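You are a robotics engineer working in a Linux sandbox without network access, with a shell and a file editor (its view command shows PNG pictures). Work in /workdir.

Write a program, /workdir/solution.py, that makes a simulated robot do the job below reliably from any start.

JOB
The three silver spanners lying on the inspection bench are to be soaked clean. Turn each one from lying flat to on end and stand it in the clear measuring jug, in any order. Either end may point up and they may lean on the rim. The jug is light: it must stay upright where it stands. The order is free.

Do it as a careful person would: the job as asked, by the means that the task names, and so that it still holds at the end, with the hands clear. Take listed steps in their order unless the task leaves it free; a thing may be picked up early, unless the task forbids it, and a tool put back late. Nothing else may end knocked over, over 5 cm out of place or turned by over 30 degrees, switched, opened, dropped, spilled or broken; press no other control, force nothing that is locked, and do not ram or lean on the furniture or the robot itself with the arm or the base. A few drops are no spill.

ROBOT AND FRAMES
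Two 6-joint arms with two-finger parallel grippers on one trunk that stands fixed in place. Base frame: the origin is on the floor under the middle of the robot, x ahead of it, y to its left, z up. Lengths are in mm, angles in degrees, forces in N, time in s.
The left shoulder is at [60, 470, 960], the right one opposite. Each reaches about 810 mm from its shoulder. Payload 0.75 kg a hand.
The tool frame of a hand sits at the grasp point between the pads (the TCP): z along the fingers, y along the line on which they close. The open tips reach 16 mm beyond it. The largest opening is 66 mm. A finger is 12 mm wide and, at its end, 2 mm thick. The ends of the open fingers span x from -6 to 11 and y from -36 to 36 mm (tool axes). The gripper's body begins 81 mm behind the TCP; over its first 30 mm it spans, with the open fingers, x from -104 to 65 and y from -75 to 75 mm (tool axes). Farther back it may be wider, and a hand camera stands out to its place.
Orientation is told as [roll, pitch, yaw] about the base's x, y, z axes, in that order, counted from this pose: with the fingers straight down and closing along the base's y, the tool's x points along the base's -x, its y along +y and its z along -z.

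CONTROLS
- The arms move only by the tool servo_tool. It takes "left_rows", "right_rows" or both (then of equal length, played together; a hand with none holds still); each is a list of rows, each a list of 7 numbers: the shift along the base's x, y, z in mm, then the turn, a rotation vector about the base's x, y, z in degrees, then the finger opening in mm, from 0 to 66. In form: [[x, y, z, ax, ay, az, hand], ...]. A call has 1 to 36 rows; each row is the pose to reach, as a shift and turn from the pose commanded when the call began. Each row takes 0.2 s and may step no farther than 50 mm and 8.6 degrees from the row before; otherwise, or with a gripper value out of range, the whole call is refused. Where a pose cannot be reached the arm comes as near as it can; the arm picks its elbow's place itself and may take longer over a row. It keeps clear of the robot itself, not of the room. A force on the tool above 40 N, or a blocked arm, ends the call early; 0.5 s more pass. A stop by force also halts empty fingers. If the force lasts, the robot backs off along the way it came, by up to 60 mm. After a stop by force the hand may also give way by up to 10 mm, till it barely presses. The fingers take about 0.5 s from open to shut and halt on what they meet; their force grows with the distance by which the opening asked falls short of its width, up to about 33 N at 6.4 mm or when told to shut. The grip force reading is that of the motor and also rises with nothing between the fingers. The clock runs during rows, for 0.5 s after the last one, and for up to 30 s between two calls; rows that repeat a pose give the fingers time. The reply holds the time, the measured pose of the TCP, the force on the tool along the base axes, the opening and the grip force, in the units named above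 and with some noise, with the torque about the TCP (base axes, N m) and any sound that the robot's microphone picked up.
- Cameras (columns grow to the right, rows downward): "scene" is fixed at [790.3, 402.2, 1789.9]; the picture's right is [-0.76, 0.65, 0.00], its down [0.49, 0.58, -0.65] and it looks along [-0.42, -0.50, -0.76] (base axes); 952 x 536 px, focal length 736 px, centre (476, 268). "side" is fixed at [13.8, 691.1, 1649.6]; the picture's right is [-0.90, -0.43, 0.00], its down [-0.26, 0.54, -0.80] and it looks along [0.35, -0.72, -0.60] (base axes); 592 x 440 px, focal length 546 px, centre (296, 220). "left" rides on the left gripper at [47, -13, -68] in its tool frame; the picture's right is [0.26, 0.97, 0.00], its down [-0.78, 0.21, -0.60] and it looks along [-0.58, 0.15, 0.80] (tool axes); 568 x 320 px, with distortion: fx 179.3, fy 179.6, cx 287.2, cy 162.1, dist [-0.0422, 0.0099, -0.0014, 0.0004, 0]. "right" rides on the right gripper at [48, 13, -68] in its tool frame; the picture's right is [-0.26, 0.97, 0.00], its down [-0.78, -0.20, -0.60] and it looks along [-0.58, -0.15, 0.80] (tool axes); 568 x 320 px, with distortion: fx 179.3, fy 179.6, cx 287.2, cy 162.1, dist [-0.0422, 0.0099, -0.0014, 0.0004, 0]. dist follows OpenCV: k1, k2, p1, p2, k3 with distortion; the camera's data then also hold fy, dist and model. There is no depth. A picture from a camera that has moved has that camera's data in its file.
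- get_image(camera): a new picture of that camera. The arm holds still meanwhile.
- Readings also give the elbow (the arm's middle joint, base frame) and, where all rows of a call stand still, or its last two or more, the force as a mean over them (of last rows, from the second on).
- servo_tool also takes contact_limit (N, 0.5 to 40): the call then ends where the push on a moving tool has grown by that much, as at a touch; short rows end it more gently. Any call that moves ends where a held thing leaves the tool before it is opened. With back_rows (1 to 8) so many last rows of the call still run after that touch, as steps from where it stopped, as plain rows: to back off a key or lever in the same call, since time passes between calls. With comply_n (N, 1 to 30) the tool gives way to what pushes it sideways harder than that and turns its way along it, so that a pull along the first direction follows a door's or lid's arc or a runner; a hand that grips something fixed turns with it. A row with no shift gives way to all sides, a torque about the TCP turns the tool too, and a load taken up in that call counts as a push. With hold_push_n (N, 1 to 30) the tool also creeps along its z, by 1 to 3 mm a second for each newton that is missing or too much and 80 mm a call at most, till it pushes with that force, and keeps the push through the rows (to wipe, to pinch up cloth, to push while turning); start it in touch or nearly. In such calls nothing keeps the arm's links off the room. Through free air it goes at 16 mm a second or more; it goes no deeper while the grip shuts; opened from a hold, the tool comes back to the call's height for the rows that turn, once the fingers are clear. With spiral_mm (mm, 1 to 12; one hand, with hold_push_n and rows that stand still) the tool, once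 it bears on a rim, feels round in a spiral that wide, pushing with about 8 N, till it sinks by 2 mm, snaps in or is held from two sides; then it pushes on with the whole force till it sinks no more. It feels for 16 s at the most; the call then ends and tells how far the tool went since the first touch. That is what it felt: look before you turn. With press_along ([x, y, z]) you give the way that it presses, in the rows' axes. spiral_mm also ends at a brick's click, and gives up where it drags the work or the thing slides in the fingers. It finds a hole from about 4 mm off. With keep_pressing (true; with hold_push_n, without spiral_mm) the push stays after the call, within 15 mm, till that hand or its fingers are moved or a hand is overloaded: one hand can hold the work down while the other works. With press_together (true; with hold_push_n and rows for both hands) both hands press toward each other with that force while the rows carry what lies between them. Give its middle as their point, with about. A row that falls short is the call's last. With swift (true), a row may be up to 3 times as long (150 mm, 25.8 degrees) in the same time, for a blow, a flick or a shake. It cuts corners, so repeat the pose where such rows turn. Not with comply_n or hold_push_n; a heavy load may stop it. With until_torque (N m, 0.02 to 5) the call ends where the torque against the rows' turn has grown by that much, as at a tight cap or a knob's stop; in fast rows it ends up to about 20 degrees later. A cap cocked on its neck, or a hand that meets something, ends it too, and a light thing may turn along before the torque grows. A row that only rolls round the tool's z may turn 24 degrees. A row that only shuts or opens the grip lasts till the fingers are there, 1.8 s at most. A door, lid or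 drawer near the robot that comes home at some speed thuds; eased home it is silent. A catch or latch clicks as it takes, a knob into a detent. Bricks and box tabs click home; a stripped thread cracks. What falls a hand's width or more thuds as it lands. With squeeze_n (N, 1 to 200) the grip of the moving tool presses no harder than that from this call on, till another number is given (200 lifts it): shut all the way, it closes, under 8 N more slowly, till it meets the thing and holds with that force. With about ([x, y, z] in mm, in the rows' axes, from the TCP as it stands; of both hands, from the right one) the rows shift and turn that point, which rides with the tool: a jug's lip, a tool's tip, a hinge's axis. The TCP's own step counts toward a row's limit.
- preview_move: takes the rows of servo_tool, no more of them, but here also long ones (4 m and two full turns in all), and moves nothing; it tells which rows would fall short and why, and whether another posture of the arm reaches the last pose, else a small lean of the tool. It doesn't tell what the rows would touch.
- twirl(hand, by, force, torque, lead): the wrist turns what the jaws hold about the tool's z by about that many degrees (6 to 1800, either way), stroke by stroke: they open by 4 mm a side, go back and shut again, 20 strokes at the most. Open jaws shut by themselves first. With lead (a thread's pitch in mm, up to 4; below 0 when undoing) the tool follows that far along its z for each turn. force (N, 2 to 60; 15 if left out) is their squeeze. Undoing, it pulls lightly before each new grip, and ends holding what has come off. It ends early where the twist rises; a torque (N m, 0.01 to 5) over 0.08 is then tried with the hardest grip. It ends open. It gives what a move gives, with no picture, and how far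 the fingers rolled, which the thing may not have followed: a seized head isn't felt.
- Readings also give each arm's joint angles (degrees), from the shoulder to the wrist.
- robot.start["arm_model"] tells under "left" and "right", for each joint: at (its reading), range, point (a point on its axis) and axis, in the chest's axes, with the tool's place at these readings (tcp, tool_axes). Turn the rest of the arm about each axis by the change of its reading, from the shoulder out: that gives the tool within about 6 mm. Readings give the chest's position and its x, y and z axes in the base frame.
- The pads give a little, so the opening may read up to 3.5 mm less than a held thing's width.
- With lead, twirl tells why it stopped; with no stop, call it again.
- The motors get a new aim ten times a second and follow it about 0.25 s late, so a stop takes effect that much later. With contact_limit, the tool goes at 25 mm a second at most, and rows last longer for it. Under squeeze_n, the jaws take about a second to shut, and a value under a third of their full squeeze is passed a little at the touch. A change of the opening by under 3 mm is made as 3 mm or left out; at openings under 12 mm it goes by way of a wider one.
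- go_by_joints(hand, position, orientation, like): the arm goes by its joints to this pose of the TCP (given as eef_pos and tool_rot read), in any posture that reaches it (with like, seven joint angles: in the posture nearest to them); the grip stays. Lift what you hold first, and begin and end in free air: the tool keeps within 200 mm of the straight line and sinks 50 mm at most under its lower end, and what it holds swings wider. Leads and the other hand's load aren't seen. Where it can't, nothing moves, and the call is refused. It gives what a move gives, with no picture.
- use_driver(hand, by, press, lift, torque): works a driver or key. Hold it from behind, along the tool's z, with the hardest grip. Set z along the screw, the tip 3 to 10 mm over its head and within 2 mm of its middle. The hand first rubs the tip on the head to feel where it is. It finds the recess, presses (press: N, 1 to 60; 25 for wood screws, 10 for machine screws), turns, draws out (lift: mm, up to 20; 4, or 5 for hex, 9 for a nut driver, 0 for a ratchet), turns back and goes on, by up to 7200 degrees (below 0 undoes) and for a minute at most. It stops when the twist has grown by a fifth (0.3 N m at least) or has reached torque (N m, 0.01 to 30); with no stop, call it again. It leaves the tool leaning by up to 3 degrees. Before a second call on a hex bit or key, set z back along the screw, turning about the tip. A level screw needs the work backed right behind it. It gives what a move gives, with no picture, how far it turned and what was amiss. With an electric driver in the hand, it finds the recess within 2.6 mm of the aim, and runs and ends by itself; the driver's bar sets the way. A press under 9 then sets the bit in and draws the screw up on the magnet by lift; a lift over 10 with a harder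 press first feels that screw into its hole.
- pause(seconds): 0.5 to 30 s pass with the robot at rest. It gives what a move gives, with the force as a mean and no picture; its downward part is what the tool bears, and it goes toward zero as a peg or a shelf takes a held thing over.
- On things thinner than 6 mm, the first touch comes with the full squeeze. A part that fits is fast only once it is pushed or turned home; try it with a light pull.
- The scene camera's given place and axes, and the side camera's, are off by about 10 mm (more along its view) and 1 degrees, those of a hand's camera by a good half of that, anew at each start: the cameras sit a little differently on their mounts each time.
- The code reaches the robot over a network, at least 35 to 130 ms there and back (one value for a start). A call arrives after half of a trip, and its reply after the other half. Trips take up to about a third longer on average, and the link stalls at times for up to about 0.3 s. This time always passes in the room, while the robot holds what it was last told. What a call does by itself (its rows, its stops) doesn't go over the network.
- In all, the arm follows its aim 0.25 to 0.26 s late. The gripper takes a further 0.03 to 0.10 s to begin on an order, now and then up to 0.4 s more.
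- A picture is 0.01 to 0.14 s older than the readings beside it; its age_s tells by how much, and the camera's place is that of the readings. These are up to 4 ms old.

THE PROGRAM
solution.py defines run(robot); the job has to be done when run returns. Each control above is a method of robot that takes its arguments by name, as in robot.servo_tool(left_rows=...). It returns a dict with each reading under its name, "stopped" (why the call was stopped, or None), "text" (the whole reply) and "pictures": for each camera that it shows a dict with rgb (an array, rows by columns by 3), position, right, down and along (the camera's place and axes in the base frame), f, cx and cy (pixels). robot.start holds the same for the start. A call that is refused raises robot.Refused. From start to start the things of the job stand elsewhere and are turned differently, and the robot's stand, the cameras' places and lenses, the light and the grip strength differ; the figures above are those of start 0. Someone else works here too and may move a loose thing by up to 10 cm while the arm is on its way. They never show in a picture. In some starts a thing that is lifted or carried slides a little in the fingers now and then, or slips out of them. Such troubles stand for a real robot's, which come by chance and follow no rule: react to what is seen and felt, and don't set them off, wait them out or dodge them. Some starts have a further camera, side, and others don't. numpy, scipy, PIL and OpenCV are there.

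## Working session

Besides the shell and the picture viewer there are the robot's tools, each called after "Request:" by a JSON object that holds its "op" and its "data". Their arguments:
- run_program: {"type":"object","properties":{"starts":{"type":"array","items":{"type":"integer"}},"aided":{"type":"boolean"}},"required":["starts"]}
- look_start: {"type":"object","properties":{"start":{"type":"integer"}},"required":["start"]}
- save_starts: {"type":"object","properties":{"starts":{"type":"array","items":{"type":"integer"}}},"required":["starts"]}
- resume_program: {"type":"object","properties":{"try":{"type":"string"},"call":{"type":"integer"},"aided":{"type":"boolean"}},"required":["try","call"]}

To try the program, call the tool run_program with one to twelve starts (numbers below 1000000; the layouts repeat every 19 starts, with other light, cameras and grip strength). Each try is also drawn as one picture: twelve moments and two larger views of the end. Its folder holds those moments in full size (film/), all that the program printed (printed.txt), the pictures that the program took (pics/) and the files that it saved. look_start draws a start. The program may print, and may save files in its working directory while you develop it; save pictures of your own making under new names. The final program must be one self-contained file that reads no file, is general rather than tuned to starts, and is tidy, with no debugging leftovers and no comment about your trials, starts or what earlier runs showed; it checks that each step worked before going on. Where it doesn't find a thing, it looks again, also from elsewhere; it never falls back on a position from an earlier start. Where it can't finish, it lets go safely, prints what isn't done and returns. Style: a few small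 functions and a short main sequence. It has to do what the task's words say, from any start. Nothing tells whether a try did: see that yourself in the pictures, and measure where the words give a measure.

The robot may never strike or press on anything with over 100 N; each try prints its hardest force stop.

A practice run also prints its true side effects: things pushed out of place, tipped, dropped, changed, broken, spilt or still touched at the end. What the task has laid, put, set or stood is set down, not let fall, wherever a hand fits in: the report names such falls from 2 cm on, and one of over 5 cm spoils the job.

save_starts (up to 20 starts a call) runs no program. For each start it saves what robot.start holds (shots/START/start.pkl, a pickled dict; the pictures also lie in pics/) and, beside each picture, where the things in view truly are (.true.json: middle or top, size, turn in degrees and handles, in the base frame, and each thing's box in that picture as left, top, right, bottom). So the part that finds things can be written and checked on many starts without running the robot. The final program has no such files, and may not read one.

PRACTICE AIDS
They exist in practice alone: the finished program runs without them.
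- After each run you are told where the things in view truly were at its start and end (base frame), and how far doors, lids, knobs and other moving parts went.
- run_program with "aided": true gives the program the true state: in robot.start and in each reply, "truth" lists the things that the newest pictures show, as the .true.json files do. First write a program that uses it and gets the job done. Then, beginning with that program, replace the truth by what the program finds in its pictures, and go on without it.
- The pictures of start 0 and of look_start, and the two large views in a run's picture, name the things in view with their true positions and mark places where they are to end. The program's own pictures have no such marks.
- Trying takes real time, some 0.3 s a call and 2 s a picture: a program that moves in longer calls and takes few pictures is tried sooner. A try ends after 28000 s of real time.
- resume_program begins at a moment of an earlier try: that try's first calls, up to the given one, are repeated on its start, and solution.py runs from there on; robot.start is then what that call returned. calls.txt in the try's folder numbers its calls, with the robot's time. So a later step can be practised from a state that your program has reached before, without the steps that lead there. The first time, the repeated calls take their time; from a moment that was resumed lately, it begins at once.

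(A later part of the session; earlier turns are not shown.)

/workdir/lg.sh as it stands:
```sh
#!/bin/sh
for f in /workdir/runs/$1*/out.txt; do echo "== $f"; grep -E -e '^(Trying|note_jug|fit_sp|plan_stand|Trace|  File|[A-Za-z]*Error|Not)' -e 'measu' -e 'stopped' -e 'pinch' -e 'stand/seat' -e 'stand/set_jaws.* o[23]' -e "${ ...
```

```bash
cd /workdir; ./lg.sh 017 note_grip | grep -v -e fit_sp | sed 's/entry.*centre/c/'
```

```text
== /workdir/runs/017_start0/out.txt
note_jug: True [-13.5 12.5 0. ] score 0.33 z 3 sag [-1.6 3.6]
 #17 29s pinch/servo r p[321 -85 883] F[-1 -3 9] o13.8 [thirt [318 -50 864] y-91 t1 z-2]
note_grip: v4 0.24 tip[29.4 -0.7 -3.8] lean28 az1 side-1 true [-1.8 -5. -8.1]
note_grip: v5 0.22 tip[29.6 -1.2 -2.4] lean31 az1 side-0 true [-1.7 2.6 -6.4]
note_jug: True [-5.6 0.5 0. ] score 0.36 z 7 sag [0.7 1.7]
plan_stand: 6.9 foot[-5. 7.] lean19 az16 tool26 q[551. 33. 71. 25. 51. 142.] c [558. -65.4 946.9]
note_grip: v6 0.17 tip[31.1 -1.2 1.1] lean30 az-0 side-0 true [-1.6 5.6 -4.5]
note_jug: True [-11.3 13.6 0. ] score 0.31 z -10 sag [-1.5 1.7]
 #56 94s pinch/servo r p[381 -92 884] F[-2 -4 8] o18.9 
 #57 96s move/servo r n11 d[0 0 130 11 -10 0 0] p[378 -91 932] F[1 0 1] o0.0 stopped in row 7 (right hand): the held thing left the tool [seven [374 -53 865] y-89 t1 z-2]
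Trying again: the spanner slipped out
note_jug: True [-19.2 11.1 0. ] score 0.31 z 0 sag [-1.3 2.3]
 #71 119s pinch/servo r p[375 -92 884] F[-3 -3 4] o18.6 [seven [372 -53 865] y-90 t1 z-2]
 #72 122s move/servo r n11 d[0 0 130 12 -10 0 0] p[372 -92 946] F[-5 -3 -3] o0.0 stopped in row 8 (right hand): the held thing left the tool [seven [373 -56 865] y-97 t1 z-2]
Trying again: the spanner slipped out
note_jug: True [-12. 13.1 0. ] score 0.30 z -2 sag [-1.3 2. ]
 #86 144s pinch/servo r p[370 -98 883] F[-3 -2 7] o18.9 
note_grip: v14 0.24 tip[38.4 -0.6 -4.2] lean28 az0 side-0 true [0.3 -3.1 -7.7]
note_grip: v15 0.22 tip[39.4 -0.8 -4.3] lean32 az-0 side-0 true [5. 6.2 -5.2]
note_jug: False [-12. 13.1 0. ] score 0.10 z -3 sag [-1.3 2. ]
Trying again: the jug is not in sight
note_grip: v16 0.21 tip[38.7 -1. -3.1] lean34 az0 side-0 true [4.3 6.4 -3. ]
note_grip: v17 0.23 tip[38.7 -1.1 -3.7] lean32 az-0 side0 true [6.6 5.6 -4.9]
note_jug: True [1.1 0.5 0. ] score 0.23 z -5 sag [-2.5 0.1]
plan_stand: 1.1 foot[-25. -13.] lean18 az-21 tool-24 q[546. 41. 69. -22. 51. -145.] c [566.8 -106.6 960.1]
note_grip: v18 0.19 tip[43. -0.7 0.4] lean30 az1 side-0 true [9.5 6.1 0.8]
note_jug: True [-10.4 10.8 0. ] score 0.24 z 6 sag [-1.5 2.6]
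 #128 215s pinch/servo r p[444 -99 884] F[0 -1 8] o21.4 [ninet [442 -49 865] y-96 t1 z-2]
note_jug: True [-16.5 11.2 0. ] score 0.28 z -2 sag [-1.4 2.4]
 #149 247s pinch/servo r p[376 -91 883] F[0 -1 9] o21.1 [ninet [379 -49 865] y-98 t1 z-2]
note_grip: v24 0.16 tip[37.6 2.7 -5.8] lean40 az2 side-0 true [-0.5 -2.8 -10.2]
note_grip: v25 0.18 tip[39. -0.5 -3.6] lean41 az-1 side-0 true [7. 5.3 -7. ]
note_jug: True [-0.7 1. 0. ] score 0.20 z -6 sag [-1.9 -0.2]
plan_stand: 8.4 foot[-35. 8.] lean18 az-13 tool-17 q[567. 41. 67. -12. 63. -158.] c [547.1 -91.8 966.8]
note_grip: v26 0.12 tip[43.6 -0.4 -0.9] lean26 az-2 side1 true [4.4 4.5 -5. ]
 #164 274s move/servo r n9 d[6 2 -35 -1 2 0 0] p[548 -90 1010] F[-11 -7 0] o21.1 [ninet [545 -85 966] y21 t68 z4] [measu [562 -95 932] y6 t0 z0] [seven [563 -96 951] y33 t56 z3] [thirt [547 -62 948] y60 t72 z2]
== /workdir/runs/017_start2/out.txt
note_jug: True [-0.7 2.4 0. ] score 0.34 z 11 sag [3.1 -1.6]
 #17 27s pinch/servo r p[304 -138 879] F[0 -1 6] o14.2 [thirt [334 -120 864] y-134 t1 z-2]
note_grip: v4 0.22 tip[37.4 -0.5 -1.8] lean26 az0 side-0 true [8. 9.3 -1.7]
note_grip: v5 0.21 tip[39.6 -0.6 -0.8] lean26 az1 side-0 true [13.2 -1. -2.4]
note_jug: True [-5.8 -6.1 0. ] score 0.29 z -17 sag [0.1 -3. ]
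plan_stand: 4.3 foot[-10. 5.] lean20 az24 tool34 q[379. 10. 63. 48. 42. 108.] c [475.9 -288.3 946.4]
note_grip: v6 0.22 tip[38.3 -1.1 0.8] lean25 az1 side-1 true [12.3 -5.5 1.1]
 #34 56s set_jaws/servo r p[469 -297 977] F[-4 0 2] o28.1 [measu [476 -325 932] y-40 t0 z0] [thirt [464 -308 939] y49 t56 z3]
 #35 58s move/servo r n7 d[-8 -12 34 0 0 0 28] p[460 -308 994] F[1 2 -10] o28.1 [measu [471 -330 932] y-39 t0 z0] [thirt [459 -312 939] y49 t56 z3]
note_jug: True [-1. 3.3 0. ] score 0.29 z 6 sag [3.3 -1.7]
 #52 87s pinch/servo r p[339 -182 878] F[-8 -4 12] o19.1 [seven [373 -161 865] y-136 t1 z-2]
note_grip: v10 0.14 tip[43.3 -1.1 -6.8] lean25 az-0 side0 true [1.1 9.8 -16.2]
note_grip: v11 0.06 tip[36.4 -0.1 -6.4] lean35 az-1 side-0 true [-7.1 -0. -19.5]
note_jug: False [-1. 3.3 0. ] score 0.14 z -7 sag [3.3 -1.7]
Trying again: the jug is not in sight
note_grip: v12 0.05 tip[35.4 0.1 -5.4] lean26 az-1 side1 true [-8.6 -2.4 -19.8]
note_grip: v13 0.07 tip[36.8 0.6 -5.8] lean37 az-0 side-0 true [-7.7 0.2 -19.6]
note_jug: False [-1. 3.3 0. ] score 0.18 z -3 sag [3.3 -1.7]
Trying again: the jug is not in sight
note_grip: v14 0.11 tip[35.9 -0.3 -2. ] lean43 az0 side-0 true [-8.8 -3. -20.1]
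note_grip: v15 0.06 tip[38.3 0.1 -5.5] lean35 az-1 side-0 true [-7.1 0.2 -19.9]
note_jug: False [-1. 3.3 0. ] score 0.18 z -4 sag [3.3 -1.7]
Trying again: the jug is not in sight
note_grip: v16 0.12 tip[35. -0.3 -2.6] lean43 az1 side-0 true [-7.9 -2.3 -19.8]
note_grip: v17 0.06 tip[34.9 1.4 -7.7] lean37 az0 side-1 true [-7.2 -0.2 -19.7]
note_jug: False [-1. 3.3 0. ] score 0.18 z -2 sag [3.3 -1.7]
Trying again: the jug is not in sight
note_grip: v18 0.09 tip[38.8 2.3 -4.6] lean45 az3 side-1 true [-8.7 -2.5 -19.1]
note_grip: v19 0.06 tip[36.9 0.5 -5.6] lean37 az-0 side-0 true [-7.8 -0.6 -19.8]
note_jug: False [-1. 3.3 0. ] score 0.17 z -3 sag [3.3 -1.7]
Trying again: the jug is not in sight
note_grip: v20 0.11 tip[34.8 -0.3 -2.6] lean44 az0 side0 true [-7.8 -2.5 -20.3]
note_grip: v21 0.06 tip[35.3 1.2 -6.7] lean38 az-0 side-0 true [-7.5 0.2 -19.2]
note_jug: True [-6.6 7.5 0. ] score 0.18 z -2 sag [1.9 -3. ]
plan_stand: 4.4 foot[-18. -17.] lean19 az-13 tool-37 q[383. 32. 61. -46. 45. -115.] c [482.5 -338.3 959.2]
note_grip: v22 0.15 tip[34.6 0.3 -2.5] lean43 az-0 side1 true [-10.4 -7.4 -3.6]
 #96 150s seat/servo r n1 d[0 0 7 0 0 0 0] p[480 -326 1003] F[-10 -6 -4] o19.1 [measu [470 -331 932] y-39 t0 z0]
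note_jug: True [-1.4 6. 0. ] score 0.20 z -1 sag [3.3 -2.5]
 #115 182s pinch/servo r p[373 -230 880] F[2 1 5] o23.5 [ninet [432 -221 865] y-155 t1 z-2]
note_jug: True [0.6 -0.1 0. ] score 0.23 z -2 sag [2.4 -0.7]
 #137 216s pinch/servo r p[370 -209 880] F[0 -1 12] o21.5 [ninet [411 -204 865] y-160 t1 z-2]
note_grip: v28 0.13 tip[45.5 -1. -8.6] lean53 az1 side-0 true [8.6 11.1 -30.3]
note_grip: v29 0.25 tip[35.8 2.7 -4.4] lean62 az5 side-1 true [-7. -2.6 -5.2]
note_jug: False [0.6 -0.1 0. ] score 0.00 z 0 sag [2.4 -0.7]
Trying again: the jug is not in sight
note_grip: v30 0.41 tip[42.8 0.8 -4.3] lean62 az3 side-1 true [0.4 -3.7 -5.2]
note_grip: v31 0.50 tip[49.1 0.4 -4.4] lean62 az4 side-1 true [10. 1.8 -8.9]
note_jug: True [9.7 -0.6 0. ] score 0.32 z -2 sag [-0.1 -2.1]
plan_stand: 5.3 foot[-31. -7.] lean21 az-14 tool-62 q[513. 21. 59. -8. 84. -154.] c [470. -334.9 964.7]
note_grip: v32 0.48 tip[53.1 -0.9 -4.3] lean62 az3 side-1 true [12.5 -1.4 -6.3]
== /workdir/runs/017_start4/out.txt
note_jug: True [-0.5 -3.8 0. ] score 0.36 z 7 sag [2. 1.3]
Trying again: the spanner has moved
note_jug: True [-2.7 -4.8 0. ] score 0.36 z -1 sag [2.3 1.8]
 #27 51s pinch/servo l p[370 121 880] F[5 -5 12] o0.0 [thirt [370 144 864] y-90 t1 z-2]
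Trying again: the fingers missed the shank
note_jug: True [-3.4 -6.1 0. ] score 0.36 z -1 sag [2.2 1.6]
 #43 77s pinch/servo l p[373 119 875] F[3 -3 6] o13.6 [thirt [373 144 864] y-89 t1 z-2]
 #44 80s move/servo l n11 d[0 0 130 -12 -11 0 0] p[373 120 977] F[-2 4 -1] o0.0 stopped in row 11 (left hand): the held thing left the tool [thirt [379 122 864] y-91 t1 z-2]
Trying again: the spanner slipped out
note_jug: True [-1.3 -4.6 0. ] score 0.34 z -1 sag [2.2 1.3]
 #60 106s pinch/servo l p[378 98 874] F[-1 2 9] o13.6 
 #61 109s move/servo l n11 d[0 0 130 -12 -10 0 0] p[379 100 981] F[0 2 -1] o0.0 stopped in row 11 (left hand): the held thing left the tool [thirt [388 103 864] y-86 t1 z-2]
Trying again: the spanner slipped out
note_jug: True [-3. -3.9 0. ] score 0.37 z -2 sag [2.1 1.6]
 #77 140s pinch/servo l p[388 152 876] F[0 1 8] o11.6 [thirt [391 102 864] y-87 t1 z-2]
 #78 142s move/servo l n11 d[0 0 130 -11 -12 0 0] p[385 153 923] F[-5 5 -2] o0.0 stopped in row 6 (left hand): the held thing left the tool [thirt [390 104 864] y-87 t1 z-2]
Trying again: the spanner slipped out
note_jug: True [-9. -7. 0.] score 0.35 z -5 sag [1.7 2.4]
 #92 165s pinch/servo l p[382 154 876] F[-3 1 6] o12.0 [thirt [386 102 864] y-86 t1 z-2]
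note_grip: v14 0.21 tip[-53.4 0.9 -8.5] lean13 az180 side1 true [-1.2 4.7 -1.8]
note_grip: v15 0.32 tip[-56.4 -0.3 -6.3] lean13 az179 side1 true [-3. -2.6 -1.1]
note_jug: True [-5.5 -5.4 0. ] score 0.37 z 4 sag [3. 2.4]
plan_stand: 17.5 foot[-15. 2.] lean18 az9 tool12 q[580. -44. 75. 24. 32. 153.] c [612.8 6.8 947.2]
note_grip: v16 0.25 tip[-57. -0.3 -5.4] lean13 az180 side1 true [-5.9 -4.7 -1.6]
 #111 197s move/servo l n6 d[-15 8 30 0 0 0 26] p[603 3 1003] F[19 -21 -1] o25.6 [measu [613 16 932] y4 t0 z0] [thirt [625 3 946] y153 t68 z3]
note_jug: True [-6.4 -7.2 0. ] score 0.32 z -8 sag [1.8 2.7]
 #126 224s pinch/servo l p[428 107 875] F[-1 0 13] o15.8 [seven [429 49 865] y-89 t1 z-2]
note_grip: v20 0.22 tip[-61.9 1.5 -5.8] lean15 az179 side1 true [-4.1 4.8 -0.3]
note_grip: v21 0.35 tip[-66.6 1.1 -3.5] lean15 az179 side1 true [-6.5 -1.7 1.9]
note_jug: True [-3.6 -7.1 0. ] score 0.32 z 4 sag [2.8 2.5]
plan_stand: 10.6 foot[-28. -12.] lean18 az-12 tool14 q[580. -48. 73. 31. 37. 153.] c [587.8 -0.3 960.2]
note_grip: v22 0.20 tip[-67.2 0.9 -2.1] lean17 az179 side1 true [-11.1 -3.5 3.2]
 #147 257s move/servo l n6 d[-15 8 31 0 0 0 30] p[573 -14 1021] F[20 -22 0] o29.8 [measu [611 16 932] y1 t0 z0] [seven [604 1 950] y143 t56 z3] [thirt [624 5 946] y156 t68 z3]
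note_jug: True [-2.6 -4.9 0. ] score 0.25 z -6 sag [0.8 1.8]
 #164 286s pinch/servo l p[488 111 875] F[0 0 6] o18.0 [ninet [488 50 865] y-89 t1 z-2]
note_grip: v26 0.24 tip[-69. 1.6 -4.6] lean4 az180 side0 true [-5.7 4.9 2.6]
note_grip: v27 0.36 tip[-71. 0.9 -2.7] lean9 az179 side1 true [-6.8 -0.7 3.5]
note_jug: True [-4.3 -6.1 0. ] score 0.29 z 5 sag [3.2 2.5]
plan_stand: 13.9 foot[-39. -6.] lean18 az-2 tool11 q[557. -46. 73. 35. 25. 146.] c [586.5 14. 966.8]
note_grip: v28 0.18 tip[-71.2 1.2 -4.3] lean8 az179 side0 true [-10. -4.8 5.3]
```

```bash
cd /workdir && ls && cat mk.sh lg.sh && wc -l src/* dev/* && cat src/a_geometry.py
```

```text
__pycache__
dev
lg.sh
mk.sh
pics
runs
shots
solution.py
src
start0
summ.py
#!/bin/sh
cd /workdir; cat src/a_geometry.py src/b_vision.py src/c_plan.py src/d_act.py > solution.py
[ "$1" = final ] || cat dev/hook.py $2 >> solution.py
python3 -m py_compile solution.py && wc -l solution.py
#!/bin/sh
for f in /workdir/runs/$1*/out.txt; do echo "== $f"; grep -E -e '^(Trying|note_jug|fit_sp|plan_stand|Trace|  File|[A-Za-z]*Error|Not)' -e 'measu' -e 'stopped' -e 'pinch' -e 'stand/seat' -e 'stand/set_jaws.* o[23]' -e "${2:-XXX}" $f | sed -E 's/ \([0-9.]+s\)//; s/ +/ /g; s/\[ /[/g; s/ n[0-9]+ d\[0 0 0 0 0 0 [0-9]+\]//; s/; the commanded pose is now the measured one//' | cut -c1-210; done
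   106 src/a_geometry.py
   233 src/b_vision.py
   236 src/c_plan.py
   295 src/d_act.py
    73 dev/base.py
    27 dev/cal.py
   156 dev/calib.pkl
    14 dev/data.py
    38 dev/e1.py
    25 dev/e2.py
    24 dev/e3.py
    48 dev/e4.py
    36 dev/e5.py
    29 dev/e6.py
    30 dev/e7.py
    12 dev/ed.py
    60 dev/hook.py
    16 dev/lib.py
    17 dev/shapes.py
    28 dev/shapes2.py
    12 dev/show.py
    20 dev/t_detect.py
    13 dev/t_finger.py
    12 dev/t_jug.py
    12 dev/t_low.py
    19 dev/t_plan.py
    12 dev/t_press.py
     7 dev/view.py
   117 dev/vis.py
  1727 total
"""Stands three spanners on end in a measuring jug.

Lengths are in mm and angles in degrees; poses are 4 x 4 matrices in the base frame.
A spanner's x points to its fork. A grip is the tool's pose in the frame of a spanner.
"""
from collections import Counter
from itertools import permutations, product

import cv2
import numpy as np
from numpy.linalg import inv, norm
from scipy.spatial.transform import Rotation

BENCH = 860.0
WORK_AREA = np.array([[150, -600], [800, 600]])
LENGTHS = {13: 175.0, 17: 202.0, 19: 216.0}
JUG_HEIGHT, JUG_FLOOR = 145.0, 4.0
JUG_FOOT, JUG_RIM, JUG_SPOUT = 50.0, 59.0, 70.0
PRESS_BODY = [((-55, -125, 0), (55, 100, 22)), ((-30, 10, 22), (30, 80, 170)), ((-30, -100, 170), (30, 80, 240))]
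PRESS_ROOM = [((-60, -135, 0), (60, 135, 22)), ((-50, -110, 0), (50, 110, 330)), ((-70, -45, 0), (70, 45, 455))]

SHOULDERS = {"left": np.array([60.0, 470, 960]), "right": np.array([60.0, -470, 960])}
LINK, WRIST_TO_TCP = 303.0, 200.0
HAND_BODY = [((-15, -75, -108), (19, 75, -81)), ((-25, -25, -200), (25, 25, -81)),
             ((44, -24, -87), (65, 24, -67)), ((-106, -21, -142), (-58, 21, -102))]
FINGERTIP = (4, 0, 16)
FINGER_SHADOW = np.array([(7, 0, 16), (-4, 0, 16), (-26, 0, -80), (15, 36, -38), (15, 66, -48), (-30, 120, -70)])
OPEN = 42.0
# Where the spanners stand, seen from the shoulder: the foot's place (ahead, left), the way they lean and how far.
SLOTS = [(-11, 12, 24, 18), (-13, -15, -22, 18), (-30, 0, 0, 23)]
STEPS = 40


# ---------------------------------------------------------------- geometry

def vec(x=0, y=0, z=0):
    return np.stack(np.broadcast_arrays(x, y, z), -1).astype(float)


def heading(angle):
    return vec(np.cos(np.radians(angle)), np.sin(np.radians(angle)))


def bearing(v):
    return np.degrees(np.arctan2(v[..., 1], v[..., 0]))


def unit(v):
    return v / norm(v, axis=-1, keepdims=True)


def frame(shift=(0, 0, 0), turn=(0, 0, 0)):
    """Poses from shifts and rotation vectors."""
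    shift, turn = np.broadcast_arrays(np.asarray(shift, float), np.radians(turn))
    pose = np.zeros(shift.shape[:-1] + (4, 4))
    pose[..., :3, :3] = Rotation.from_rotvec(turn.reshape(-1, 3).copy()).as_matrix().reshape(shift.shape + (3,))
    pose[..., :3, 3], pose[..., 3, 3] = shift, 1
    return pose


def spot(pose):
    return pose[..., :3, 3]


def turn_between(first, second):
    return Rotation.from_matrix(second[:3, :3] @ first[:3, :3].T).as_rotvec(degrees=True)


def raised(pose, height):
    return frame(vec(z=height)) @ pose


def flat(pose, height):
    """The pose laid flat at a height over the bench, with the same side up."""
    return frame((*pose[:2, 3], BENCH + height), vec(z=bearing(pose[:3, 0]))) @ frame(turn=vec(180 * (pose[2, 2] < 0)))


def about(point, turn):
    return frame(point, turn) @ frame(-point)


def place(pose, points):
    return points @ np.swapaxes(pose[..., :3, :3], -1, -2) + pose[..., None, :3, 3]


def grid(*axes):
    return np.stack(np.meshgrid(*axes, indexing="ij"), -1).reshape(-1, len(axes))


def fill(boxes, step):
    """Points throughout boxes that are given by their lowest and highest corners."""
    return np.concatenate([grid(*(np.linspace(a, b, int((b - a) / step) + 2) for a, b in zip(*box))) for box in boxes])


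def search(score, spread, rounds, count=300):
    """Narrows a random cloud of parameters down on the best score(parameters, round)."""
    rng = np.random.default_rng(0)
    cloud = rng.normal(size=(count * 6, len(spread)))
    for stage in rounds:
        value = score(cloud * spread, stage)
        best = cloud[np.argsort(-value)[:count // 10]]
        a, b, c = best[rng.integers(len(best), size=(3, count))]
        cloud = np.r_[best, a + (b - c) * rng.uniform(0.1, 0.7, (count, 1)) + rng.normal(size=a.shape) * 0.02 * stage]
    return best[0] * spread, value.max()
```

```bash
cd /workdir && cat src/b_vision.py
```

```text
# ---------------------------------------------------------------- seeing

def strokes(points, step):
    """Cuts a polyline into short pieces of equal length."""
    points = np.asarray(points, float)
    run = np.r_[0, np.cumsum(norm(np.diff(points, axis=0), axis=1))]
    cuts = np.linspace(0, run[-1], max(2, round(run[-1] / step) + 1))
    line = np.stack([np.interp(cuts, run, column) for column in points.T], 1)
    return np.stack([line[:-1], line[1:]], 1)


def arc(centre, radius, first=0, last=360):
    return centre + radius * heading(np.linspace(first, last, 60))


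def spanner_outline(size):
    """The edges of shank, ring and fork, each running with the metal on its left."""
    half, ring, head = LENGTHS[size] / 2, 0.7 * size + 1.4, 1.14 * size
    along = np.linspace(2 * ring - half, half - 1.85 * head, 8)
    width = size * np.array([0.48, 0.48, 0.49, 0.5, 0.52, 0.55, 0.61, 0.76])
    shank = [strokes(vec(along, -side * width)[::side], 7) for side in (1, -1)]
    slot = size * vec([0.9, -0.2, -0.35, -0.2, 0.9], [-0.5, -0.5, 0, 0.5, 0.5])
    fork = np.r_[arc((0, 0, 0), head, -130, -35), slot, arc((0, 0, 0), head, 35, 130)]
    return [np.concatenate(shank), strokes(arc((ring - half, 0, 0), ring, 40, 320), 4),
            strokes(place(frame((half - 0.95 * head, 0.1 * size, 0), (0, 0, 15)), fork), 4)]


def jug_outline(eye):
    """Rim, foot and flanks of the jug as seen from a point in its own frame."""
    slant = (JUG_FOOT + (JUG_RIM - JUG_FOOT) * eye[2] / JUG_HEIGHT) / norm(eye[:2])
    sides = heading(bearing(eye) + np.degrees(np.arccos(min(slant, 0.95))) * np.array([1, -1]))
    flanks = [strokes([side * JUG_FOOT, side * JUG_RIM + vec(z=JUG_HEIGHT)], 7) for side in sides]
    return [strokes(arc((0, 0, JUG_HEIGHT), JUG_RIM), 7), strokes(arc((0, 0, 2), JUG_FOOT), 7), np.concatenate(flanks)]


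class View:
    """A picture with its camera, ready for matching outlines against its edges."""

    def __init__(self, picture):
        self.lens, self.rgb, self.blurred = picture, np.uint8(picture["rgb"]), {}
        self.focal = np.array([picture["f"], picture.get("fy", picture["f"])])
        self.centre = np.array([picture["cx"], picture["cy"]]) - 0.5
        self.dist = np.array(picture.get("dist", np.zeros(5)), float)
        self.pose = frame(picture["position"])
        self.pose[:3, :3] = np.c_[picture["right"], picture["down"], picture["along"]]
        self.grey = cv2.GaussianBlur(self.rgb.astype(np.float32).mean(2), (0, 0), 0.6)
        red, green, blue = cv2.split(cv2.GaussianBlur(self.rgb.astype(np.float32), (0, 0), 0.9))
        self.green = (2 * green - red - blue) / (red + green + blue + 60)
        self.colour = np.dstack([np.log(self.grey + 8) / 0.2, self.green / 0.012])
        self.clear, self.pivot = np.ones(self.grey.shape, np.uint8), spot(self.pose)
        gx, gy = cv2.Scharr(self.grey, -1, 1, 0) / 32, cv2.Scharr(self.grey, -1, 0, 1) / 32
        power = gx * gx + gy * gy
        self.edges = np.dstack([gy * gy - gx * gx, -2 * gx * gy]) / (power + 8 * np.percentile(power, 30) + 0.3)[..., None]

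    def project(self, poses, points):
        """Columns and rows of the points at each pose."""
        x, y, z = np.moveaxis(np.float32(inv(self.pose) @ poses)[..., :3, :] @ np.float32(np.c_[points, np.ones(len(points))].T), -2, 0)
        x, y = np.where(z > 5, x, 1e3) / np.maximum(z, 5), y / np.maximum(z, 5)
        k1, k2, p1, p2, _, fx, fy, cx, cy = np.float32([*self.dist, *self.focal, *self.centre])
        r = np.minimum(x * x + y * y, 6)
        bulge = 1 + k1 * r + k2 * r * r + 2 * p1 * y + 2 * p2 * x
        return cx + fx * (x * bulge + p2 * r), cy + fy * (y * bulge + p1 * r)

    def hide(self, pose, corners):
        """Leaves out what lies behind a convex body."""
        cv2.fillConvexPoly(self.clear, cv2.convexHull(np.int32(np.stack(self.project(pose, corners), 1))), 0)
        self.edges, self.blurred = self.edges * cv2.erode(self.clear, None, iterations=2)[..., None], {}

    def shows(self, poses, points):
        return cv2.remap(self.clear, *self.project(poses.reshape(-1, 4, 4), points), cv2.INTER_NEAREST) > 0

    def on_bench(self, pixels):
        """Where the pixels lie if they show something as high as a lying spanner."""
        flat = cv2.undistortPoints((pixels.reshape(-1, 1, 2) - self.centre) / self.focal, np.eye(3), self.dist)
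        rays = vec(*flat[:, 0].T, 1) @ self.pose[:3, :3].T
        return spot(self.pose) + rays * (BENCH + 6 - self.pose[2, 3]) / np.minimum(rays[:, 2:], -0.01)

    def contrast(self, poses, parts):
        """For each pose and part: how well steel inside the outline stands out from an even, greener ground."""
        pieces = np.concatenate(parts)
        inward = unit(np.cross(vec(z=1), pieces[:, 1] - pieces[:, 0]))
        inside, outside = (cv2.remap(self.colour, *self.project(poses, pieces.mean(1) + step * inward), cv2.INTER_LINEAR)
                           for step in (2.5, -6))
        ground = np.median(outside[:, ::5], axis=1, keepdims=True)
        ground = ground + np.clip(outside - ground, -2, 0) * (0.7, 0)
        inside, outside = inside - ground, outside - ground
        steel = np.clip(0.6 - np.mean(np.tanh(inside[..., 1]), 1, keepdims=True), 0, 1)
        fit = np.exp(-outside[..., 0] ** 2 - outside[..., 1] ** 2) - np.exp(-inside[..., 0] ** 2 - inside[..., 1] ** 2)
        return by_part(fit, parts) * steel

    def match(self, poses, parts, blur):
        """For each pose and part: how well the picture's edges run along the outline."""
        if blur not in self.blurred:
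            self.blurred[blur] = cv2.GaussianBlur(self.edges, (0, 0), blur) - 0.7 * cv2.GaussianBlur(self.edges, (0, 0), 3 * blur)
        u, v = self.project(poses, np.concatenate(parts).swapaxes(0, 1).reshape(-1, 3))
        (u, next_u), (v, next_v) = np.hsplit(u, 2), np.hsplit(v, 2)
        du, dv = next_u - u, next_v - v
        seen = cv2.remap(self.blurred[blur], u + du / 2, v + dv / 2, cv2.INTER_LINEAR)
        return by_part((seen[..., 0] * (du * du - dv * dv) + seen[..., 1] * 2 * du * dv) / (du * du + dv * dv + 1e-6), parts)


def by_part(fit, parts):
    return np.stack([piece.mean(1) for piece in np.hsplit(fit, np.cumsum([len(part) for part in parts])[:-1])], 1)


def all_parts(fits):
    """A score that is high only if every part of an outline is seen."""
    return (fits.mean(1) + fits.min(1)) / 2


def best_apart(poses, score, count, gap):
    """The best of many poses, no two of them nearer than the gap."""
    value = np.concatenate([score(batch) for batch in np.array_split(poses, len(poses) // 4000 + 1)])
    for _ in range(count):
        if value.max() > 0:
            best = poses[value.argmax()]
            value[norm(spot(poses) - spot(best), axis=1) < gap] = 0
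            yield best


def find_spanners(view):
    """Things that look like lying spanners, as (score, length, pose), the best first."""
    outline = spanner_outline(17)

    def varied(pose, along, across, yaw, length):
        varied = pose @ frame(vec(along, across), vec(z=yaw))
        varied[..., :3, :3] *= abs(length[:, None, None] / LENGTHS[17]) ** np.array([1, 1.7, 1])
        return varied

    def likeness(poses, blur):
        return all_parts(view.contrast(poses, outline) + view.match(poses, outline, blur))

    lines = cv2.createLineSegmentDetector().detect(np.uint8(view.grey))[0]
    ends = view.on_bench(np.zeros(4) if lines is None else lines).reshape(-1, 2, 3)
    seeds = [frame((a + b) / 2, vec(z=bearing(b - a))) for a, b in ends
             if 40 < norm(b - a) < 220 and np.all((a[:2] > WORK_AREA[0]) & (a[:2] < WORK_AREA[1]))]
    if not seeds:
        return []
    seeds = varied(np.array(seeds)[:, None], *grid(np.arange(-49, 50, 7), (-7, 0, 7), (0, 180), (175, 195, 215)).T)
    found = []
    for seed in best_apart(seeds.reshape(-1, 4, 4), lambda poses: view.contrast(poses, outline).mean(1), 8, 30):
        length, start = norm(seed[:3, 0]) * LENGTHS[17], frame(spot(seed), vec(z=bearing(seed[:3, 0])))
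        for side in start @ frame(turn=[(0, 0, 0), (180, 0, 0), (0, 180, 0), (0, 0, 180)]):
            x, score = search(lambda x, blur: likeness(varied(side, *(x + (0, 0, 0, length)).T), blur), (6, 2, 2, 12), (2, 2, 1, 1, 1), 100)
            if score > 0.6 and 155 < length + x[3] < 250:
                found.append((score, length + x[3], side @ frame(vec(*x[:2]), vec(z=x[2]))))
    found.sort(key=lambda item: -item[0])
    return [item for i, item in enumerate(found) if not any(overlap(item[2], other[2]) for other in found[:i])]


def overlap(first, second):
    """Whether two poses are those of one and the same spanner."""
    between = inv(first) @ second
    return abs(between[0, 3]) < 150 and abs(between[1, 3]) < 20 and abs(between[0, 0]) > 0.97


def find_jug(view, area=WORK_AREA):
    """The place within the area that looks most like the jug, as (score, pose)."""
    places = grid(*(np.arange(a, b, 4) for a, b in area.T), [BENCH])
    to_eye = spot(view.pose) - places
    outline = jug_outline(vec(np.median(norm(to_eye[:, :2], axis=1)), 0, to_eye[0, 2]))
    seeds = best_apart(frame(places, vec(z=bearing(to_eye))), lambda poses: all_parts(view.match(poses, outline, 2)), 8, 20)
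    return best_of(fit_jug(view, seed, 10, 2) for seed in seeds)


def fit_jug(view, jug, shift, tilt):
    outline = jug_outline(spot(inv(jug) @ view.pose))
    return fit(view, jug, outline, (shift, shift, 5, tilt, tilt, 0), (4, 3, 3, 2, 2, 1.5, 1.5, 1, 1, 1))


def fit_spanner(view, size, pose, spread, lying=False):
    return fit(view, pose, spanner_outline(size), spread, (4, 3, 3, 2, 2, 1.5, 1.5, 1.5), lying)


def fit(view, pose, outline, spread, blurs, lying=False):
    """Shifts and turns an outline near a pose till its parts in view lie on the picture's edges; gives (score, pose)."""
    shown = [view.shows(pose, part[:, 0])[0] for part in outline]
    outline = [part[pieces] for part, pieces in zip(outline, shown) if pieces.mean() > 0.25]
    if not outline:
        return 0, pose
    pivot = spot(inv(pose) @ frame(view.pivot))

    def varied(x):
        return pose @ frame(x[..., :3] - np.cross(np.radians(x[..., 3:]), pivot) * (0, 0, 1), x[..., 3:])

    def score(x, blur):
        poses, doubt = varied(x), np.sum((x / np.maximum(spread, 1e-9)) ** 2, 1)
        if lying:
            return all_parts(view.match(poses, outline, blur) + view.contrast(poses, outline)) - 0.015 * doubt
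        return all_parts(view.match(poses, outline, blur)) - 0.005 / blur * doubt

    x, value = search(score, spread, blurs)
    return value * np.concatenate(shown).mean() ** 0.5, varied(x)


def find_press(views):
    """The pose of the green press, which towers over everything else near the spanners, or None."""
    votes = [np.float32(np.where(view.green > 0.11, 1, -0.7 * (view.grey > 70)))[::4, ::4].copy() for view in views]
    body, corners = fill(PRESS_BODY, 60), fill(PRESS_BODY, 1000)

    def on_green(poses):
        return sum(cv2.remap(vote, *np.divide(view.project(poses, body), 4), cv2.INTER_LINEAR).mean(1) for view, vote in zip(views, votes))

    def covered(poses, _):
        total = np.zeros(len(poses))
        for view, vote in zip(views, votes):
            for i, boxes in enumerate(np.int32(np.dstack(view.project(poses, corners)) / 4 + 0.5).reshape(len(poses), -1, 8, 2)):
                mask = np.zeros(vote.shape, np.uint8)
                for box in boxes[abs(boxes).max((1, 2)) < 500]:
                    cv2.fillConvexPoly(mask, cv2.convexHull(box), 1)
                total[i] += vote[mask > 0].sum() / (np.sum(vote > 0) + 300)
        return total

    x, y, yaw = grid(*(np.arange(a, b, 25) for a, b in WORK_AREA.T), np.arange(0, 360, 45)).T
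    for seed in best_apart(frame(vec(x, y, BENCH), vec(z=yaw)), on_green, 1, 0):
        x, _ = search(lambda x, _: covered(seed @ frame(x * (1, 1, 0), x * (0, 0, 1)), _), (60, 60, 150), (2, 2, 1, 1, 1, 1), 700)
        return seed @ frame(x * (1, 1, 0), x * (0, 0, 1))


def find_mount(view, tool, opening):
    """Where the hand camera truly sits on the tool, from where it sees the fingertips; gives (score, pose)."""
    edges = [vec([12, 7, -3, -13], side * (opening / 2 + np.array([5.5, 0, 0, 1.2])), [-4, 16, 16, -24]) for side in (1, -1)]
    outline = [strokes(edge[i:i + 2], 2) for edge in edges for i in range(3)]
    shifts = grid(np.arange(-21, 22, 1.5), np.arange(-21, 22, 1.5), np.arange(-39, 40, 2)) @ view.pose[:3, :3].T
    seeds = best_apart(frame(shifts) @ tool, lambda poses: all_parts(view.match(poses, outline, 2)), 4, 5)
    score, fingers = best_of(fit(view, seed, outline, (2, 2, 2, 0.4, 0.4, 0.4), (1.5, 1, 1, 1, 1)) for seed in [tool, *seeds])
    return score, inv(fingers) @ view.pose


def best_of(results):
    return max(results, key=lambda result: result[0], default=(0, None))
```

```bash
cd /workdir && cat src/c_plan.py
```

```text
# ---------------------------------------------------------------- planning

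def euler(order, *angles):
    return Rotation.from_euler(order, np.stack(angles, -1), degrees=True)


def elbow_bend(reach):
    return np.degrees(np.arccos(np.minimum(reach / (2 * LINK), 1)))


def posture(hand, tool):
    """The wrist's distance, bearing and angle from the vertical, seen from the shoulder, and its three joint angles."""
    wrist = spot(tool) - WRIST_TO_TCP * tool[..., :3, 2] - SHOULDERS[hand]
    reach, pan, slope = norm(wrist, axis=-1), bearing(wrist), np.degrees(np.arccos(unit(wrist)[..., 2]))
    turn = euler("ZY", pan, slope + elbow_bend(reach)).inv() * Rotation.from_matrix(tool[..., :3, :3])
    return np.concatenate([vec(reach, pan, slope), turn.as_euler("ZYZ", degrees=True)], -1)


def tool_at(hand, postures):
    reach, pan, slope, *joints = postures.T
    turn = euler("ZY", pan, slope + elbow_bend(reach)) * euler("ZYZ", *joints)
    wrist = SHOULDERS[hand] + euler("ZY", pan, slope).apply(vec(z=reach))
    return frame(wrist, turn.as_rotvec(degrees=True)) @ frame(vec(z=WRIST_TO_TCP))


def lifted(hand, tool, height):
    """The tool raised as by the shoulder alone, which keeps it in reach."""
    out = (spot(tool) - SHOULDERS[hand]) * (1, 1, 0)
    return raised(about(spot(tool), np.degrees(np.cross(out, vec(z=height)) / np.sum(out ** 2, -1, keepdims=True))) @ tool, height)


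def excess(value, limit, step):
    return (np.maximum(value - limit, 0) / step) ** 2


def strain(hand, tools):
    """A cost that grows near full stretch, joint limits and a straight wrist."""
    reach, _, slope, roll, bend, twist = posture(hand, tools).T
    return (excess(reach, 540, 15) + excess(reach, 580, 4) + excess(230, reach, 15) + excess(slope - elbow_bend(reach), 72, 3)
            + excess(abs(roll), 145, 8) + excess(abs(twist), 150, 8) + excess(20, bend, 4) + excess(bend, 112, 4))


def hand_points(opening):
    fingers = [((low, -opening / 2 - thick, back), (high, opening / 2 + thick, front)) for low, high, thick, back, front in
               ((-4, 9, 3, 0, 16), (-12, 17, 11, -25, -8), (-22, 25, 28, -81, -40))]
    return fill(fingers + HAND_BODY, 16)


def spanner_boxes(size):
    half, ring, head, shank = LENGTHS[size] / 2, 0.7 * size + 1.4, 1.14 * size, 0.55 * size
    return [((-half, -ring, -5), (2 * ring - half, ring, 5)), ((-half, -shank, -3), (half, shank, 3)),
            ((half - 1.8 * head, -head, -4), (half, head, 4))]


class World:
    """What is known of the bench. Standing spanners are kept by their shift from the jug."""

    def __init__(self):
        self.jug = self.press = None
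        self.lying, self.standing, self.places, self.snags = {}, {}, [], []
        self.failures = Counter()

    def room(self, points, but=None):
        """The distance from each point to the nearest thing other than the given spanner."""
        things = [(pose, spanner_boxes(size)) for size, pose in self.lying.items() if size != but]
        things += [(self.jug @ pose, spanner_boxes(size)) for size, pose in self.standing.items()]
        things += [] if self.press is None else [(self.press, PRESS_ROOM)]
        x, y, z = np.moveaxis(points - (0 if self.jug is None else spot(self.jug)), -1, 0)
        inner, outer = (np.interp(z, (0, 125, JUG_HEIGHT), (JUG_FOOT, JUG_RIM - 1, top)) for top in (JUG_RIM, JUG_SPOUT))
        room = np.hypot(np.hypot(x, y) - np.clip(np.hypot(x, y), inner, outer), np.maximum(z - JUG_HEIGHT, 0)) - 1
        for pose, boxes in things:
            local = np.float32(np.moveaxis(place(inv(pose), points), -1, 0)).copy()
            for box in boxes:
                room = np.minimum(room, np.sqrt(sum((axis - np.clip(axis, a, b)) ** 2 for axis, a, b in zip(local, *box))))
        return room

    def cost(self, hand, tools, opening, but=None):
        """How awkward each tool pose is for the arm, and how near it brings hand and forearm to things."""
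        points = hand_points(opening)
        wanted = np.minimum(4 + 0.2 * (FINGERTIP[2] - points[:, 2]), 22)
        reach, pan, slope = posture(hand, tools).T[:3]
        elbow = SHOULDERS[hand] + euler("ZY", pan, slope - elbow_bend(reach)).apply(vec(z=LINK))
        forearm = np.linspace(elbow, spot(tools @ frame(vec(z=-WRIST_TO_TCP))), 12, axis=1)
        return (strain(hand, tools) + excess(wanted, self.room(place(tools, points), but), wanted / 5).max(1)
                + excess(60, self.room(forearm).min(1), 10))


def grip_pose(end, offset, lean, skew=0, side=0):
    """The tool in the frame of a lying spanner; it leans toward the end that will point up (0: fork, 180: ring)."""
    return (frame(turn=vec(z=end)) @ frame(vec(offset, 0, -6), vec(z=skew)) @ frame(turn=vec(side))
            @ frame(turn=vec(y=lean)) @ frame(turn=vec(180)) @ frame(-vec(*FINGERTIP)))


def face_up(spanner):
    return frame(spot(spanner), vec(z=bearing(spanner[:3, 0])))


def stand_poses(size, grip, foot, top, facing):
    """Spanners with the lower end at foot, the shank through top and the side that is away from the hand toward facing."""
    up = unit(top - foot)
    x = up * np.sign(grip[0, 0])
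    y = unit(np.cross(heading(facing) * np.sign(grip[2, 2]), x))
    poses = frame(foot + up * LENGTHS[size] / 2)
    poses[..., :3, :3] = np.stack([x, y, np.cross(x, y)], -1)
    return poses


def way_in(size, grip, foot, leaning, lean, facing):
    """The spanner's poses, as shifts from the jug: from upright over the rim down to the floor, and last at rest on the rim."""
    entry, toward = foot * 0.5 - 8 * heading(facing), heading(leaning)
    slant = toward * np.tan(np.radians(lean))[..., None]
    way = [stand_poses(size, grip, low + vec(z=height), low + vec(z=height + 1) + share * slant, facing)
           for low, height, share in ((entry, 175, 0), (entry, 120, 0.2), (entry, 70, 0.6), (foot, 30, 0.85), (foot, JUG_FLOOR, 1))]
    along = np.sum(foot * toward, -1, keepdims=True)
    to_rim = np.sqrt(abs(along ** 2 + (JUG_RIM - 6) ** 2 - np.sum(foot ** 2, -1, keepdims=True))) - along
    return way + [stand_poses(size, grip, foot + vec(z=JUG_FLOOR), foot + toward * to_rim + vec(z=JUG_HEIGHT), facing)]


def plan_stand(world, hand, size, grip, now=None):
    """The best way to stand a spanner that is held with this grip, as (cost, way in).

    It leans well away from the hand, so that it cannot topple back, and stops short of the rim, which would rock the jug.
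    """
    fan = bearing(spot(world.jug) - SHOULDERS[hand])
    slot, spread = np.r_[SLOTS[len(world.standing)], 0], np.array([9, 8, 12, 3, 14])
    body = fill(spanner_boxes(size), 12)

    def way(x):
        ahead, left, leaning, lean, twist = (slot + x).T
        foot = ahead[..., None] * heading(fan) + left[..., None] * heading(fan + 90)
        return way_in(size, grip, foot, fan + leaning, lean, fan + leaning + twist)

    def score(x, _):
        entry, _, half, low, final, _ = (world.jug @ poses for poses in way(x))
        cost = 0.5 * np.sum((x / spread) ** 2, 1) + excess(18, slot[3] + x[:, 3], 0.8)
        cost += np.max([strain(hand, poses @ grip) for poses in (entry, half, final)], 0)
        if now is not None:
            cost += excess(abs(posture(hand, final @ grip)[:, 5] - posture(hand, now)[5]), 90, 30)
        for snag in world.snags:
            cost += excess(20, norm(spot(final)[:, :2] - snag, axis=1), 4)
        good = np.argsort(cost)[:120]
        tight = [world.room(place(poses[good], body), size).min(1) for poses in (half, low, final)]
        cost[good] += (world.cost(hand, final[good] @ grip, size + 14, size) - strain(hand, final[good] @ grip)
                       + excess(9, tight[0], 5) + excess(9, tight[1], 5) + excess(8, tight[2], 2.5) - 1e6)
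        return -cost - 1e6

    x, value = search(score, spread, (3, 2, 1, 1), 120)
    return -value, way(x)


def plan_pick(world, hands):
    """The next move, as (hand, size, grip, goal). With a goal, the spanner is first to be laid there, where it is easier to take.

    The shortest goes first if it can, as the fingers reach deepest into the jug for it.
    """
    options = []
    sizes = sorted(world.lying, key=lambda size: (world.failures[size] // 3, size))
    for (place_in_line, hand), (rank, size) in product(enumerate(hands), enumerate(sizes)):
        length, spanner = LENGTHS[size], face_up(world.lying[size])
        end, offset, lean = np.r_[grid([0], [0.17], np.arange(-4, 30, 8)), grid([180], [0.19, 0.27], np.arange(-4, 30, 8))].T
        grips = grip_pose(end, offset * length, lean)
        liking = 3 * place_in_line + 20 * rank + ((lean - 8) / 20) ** 2 + (offset > 0.2) * (size - 12) / 4
        options += [(cost, hand, size, grip, grip, None) for cost, grip in zip(liking + world.cost(hand, spanner @ grips, OPEN, size), grips)]
        kinds = grid([0, 180], [0, 0.19 * length], [0, 20, 32, 44], [0, -12, 12, -24, 24], [0, -6, 6])
        drag_costs = world.cost(hand, spanner @ grip_pose(*kinds.T), OPEN, size) + np.sum((kinds[:, 2:] / (50, 15, 6)) ** 2, 1)
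        drag = grip_pose(*kinds[drag_costs.argmin()])
        for former, share in product(world.places, (0, 0.3)):
            goal = frame(share * (spot(spanner) - spot(former))) @ former
            costs = (liking + world.cost(hand, goal @ grips, OPEN, size) + 2 + norm(spot(goal) - spot(spanner)) / 60
                     + drag_costs.min() + world.cost(hand, goal @ drag[None], OPEN, size)
                     + excess(12, world.room(place(goal, fill(spanner_boxes(size), 12)), size).min(), 1))
            options += [(cost, hand, size, grip, drag, goal) for cost, grip in zip(costs, grips)]
    best, choice, stand_costs = np.inf, None, {}
    for cost, hand, size, grip, first_grip, goal in sorted(options, key=lambda option: option[0]):
        key = hand, size, grip.tobytes()
        if key not in stand_costs and cost + 1 < best and len(stand_costs) < 16:
            stand_costs[key] = plan_stand(world, hand, size, grip)[0]
            if cost + stand_costs[key] < best:
                best, choice = cost + stand_costs[key], (hand, size, first_grip, goal)
    return choice


def unseen(arm, tools, pose, outline):
    """For each tool pose, the share of an outline that the hand camera would miss, if the thing lay a little off."""
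    points = (np.concatenate(outline)[::3, :1] + grid([-15, 15], [-15, 15], [0])).reshape(-1, 3)
    view = arm.view if arm.held else arm.empty_view
    return 1 - view.shows(view.pose @ inv(tools @ arm.mount) @ pose, points).mean(1)


def plan_look(world, arm, size, grip, high):
    """A tool pose much like the grip from which the whole spanner is seen: from near, or from high along with the jug."""
    spanner, heights = face_up(world.lying[size]), [190, 230, 270] if high else [45, 65, 90]
    offset, lean, skew, side, height = grid([30, 60, 90], np.arange(-20, 41, 10), [0, -20, 20], np.arange(-30, 31, 15), heights).T
    grips = grip_pose(180 * (grip[0, 0] < 0), offset, lean, skew, side)
    grips = grips @ frame(vec(z=height / grips[:, 2, 2]))
    tools, unlike = spanner @ grips, np.sum((grips - grip)[:, :3, :3] ** 2, (1, 2))
    cost = 40 * unseen(arm, tools, spanner, spanner_outline(size)) + (lean / 20) ** 2
    cost += unlike + (side / 20) ** 2 + 10 * unseen(arm, tools, world.jug, jug_outline(vec(999))) if high else 8 * unlike + height / 30
    return cheapest(world, arm.hand, tools, cost)


def cheapest(world, hand, tools, cost):
    good = np.argsort(cost + strain(hand, tools))[:250]
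    return tools[good[np.argmin(cost[good] + world.cost(hand, tools[good], 66))]]


def plan_jug_look(world, arm, tool):
    """A place near the jug for the tool, turned much as it is, from which the jug is seen past fingers and load."""
    back, aside, height, dip = grid(np.arange(40, 241, 25), np.arange(-180, 181, 30), np.arange(210, 361, 30), [0, 10, 20]).T
    ahead = bearing(tool[:3, 2])
    tools = frame(spot(world.jug) + vec(z=height), dip[:, None] * heading(ahead + 90)) @ frame(-spot(tool)) @ tool
    tools = frame(place(frame(turn=vec(z=ahead)), vec(-back, aside))) @ tools
    cost = (20 * unseen(arm, tools, world.jug, jug_outline(vec(999))) + norm(vec(back, aside, height - 180), axis=1) / 40
            + dip / 15 + excess(70, world.room(place(tools, arm.load())).min(1), 8))
    return cheapest(world, arm.hand, tools, cost)


def plan_route(world, hand, start, goal, load):
    """Tool poses that lead joint by joint from start to goal, in an arch that keeps arm and load clear."""
    first, last = posture(hand, np.array([start, goal]))

    def route(arch, count):
        time = np.linspace(0, np.pi, count)[:, None]
        return tool_at(hand, first + (last - first) * (1 - np.cos(time)) / 2 + np.sin(time) * (*arch, 0, 0, 0))

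    def cost(arch):
        tools = route(arch, 20)
        points = place(tools, np.r_[load, fill(HAND_BODY, 1000)])
        room = np.minimum(world.room(points), points[..., 2] - BENCH).min(1)
        wanted = np.min([room[end] + norm(points - points[end], axis=2).max(1) / 3 for end in (0, -1)], 0)
        return (np.mean(world.cost(hand, tools, OPEN) + excess(np.minimum(wanted, 70), room, 10))
                + np.sum((arch / (200, 30, 40)) ** 2))

    return route(min(grid([0, -70, -140], [0, -12, 12], [0, -5, -12, -22]), key=cost), 200)
```

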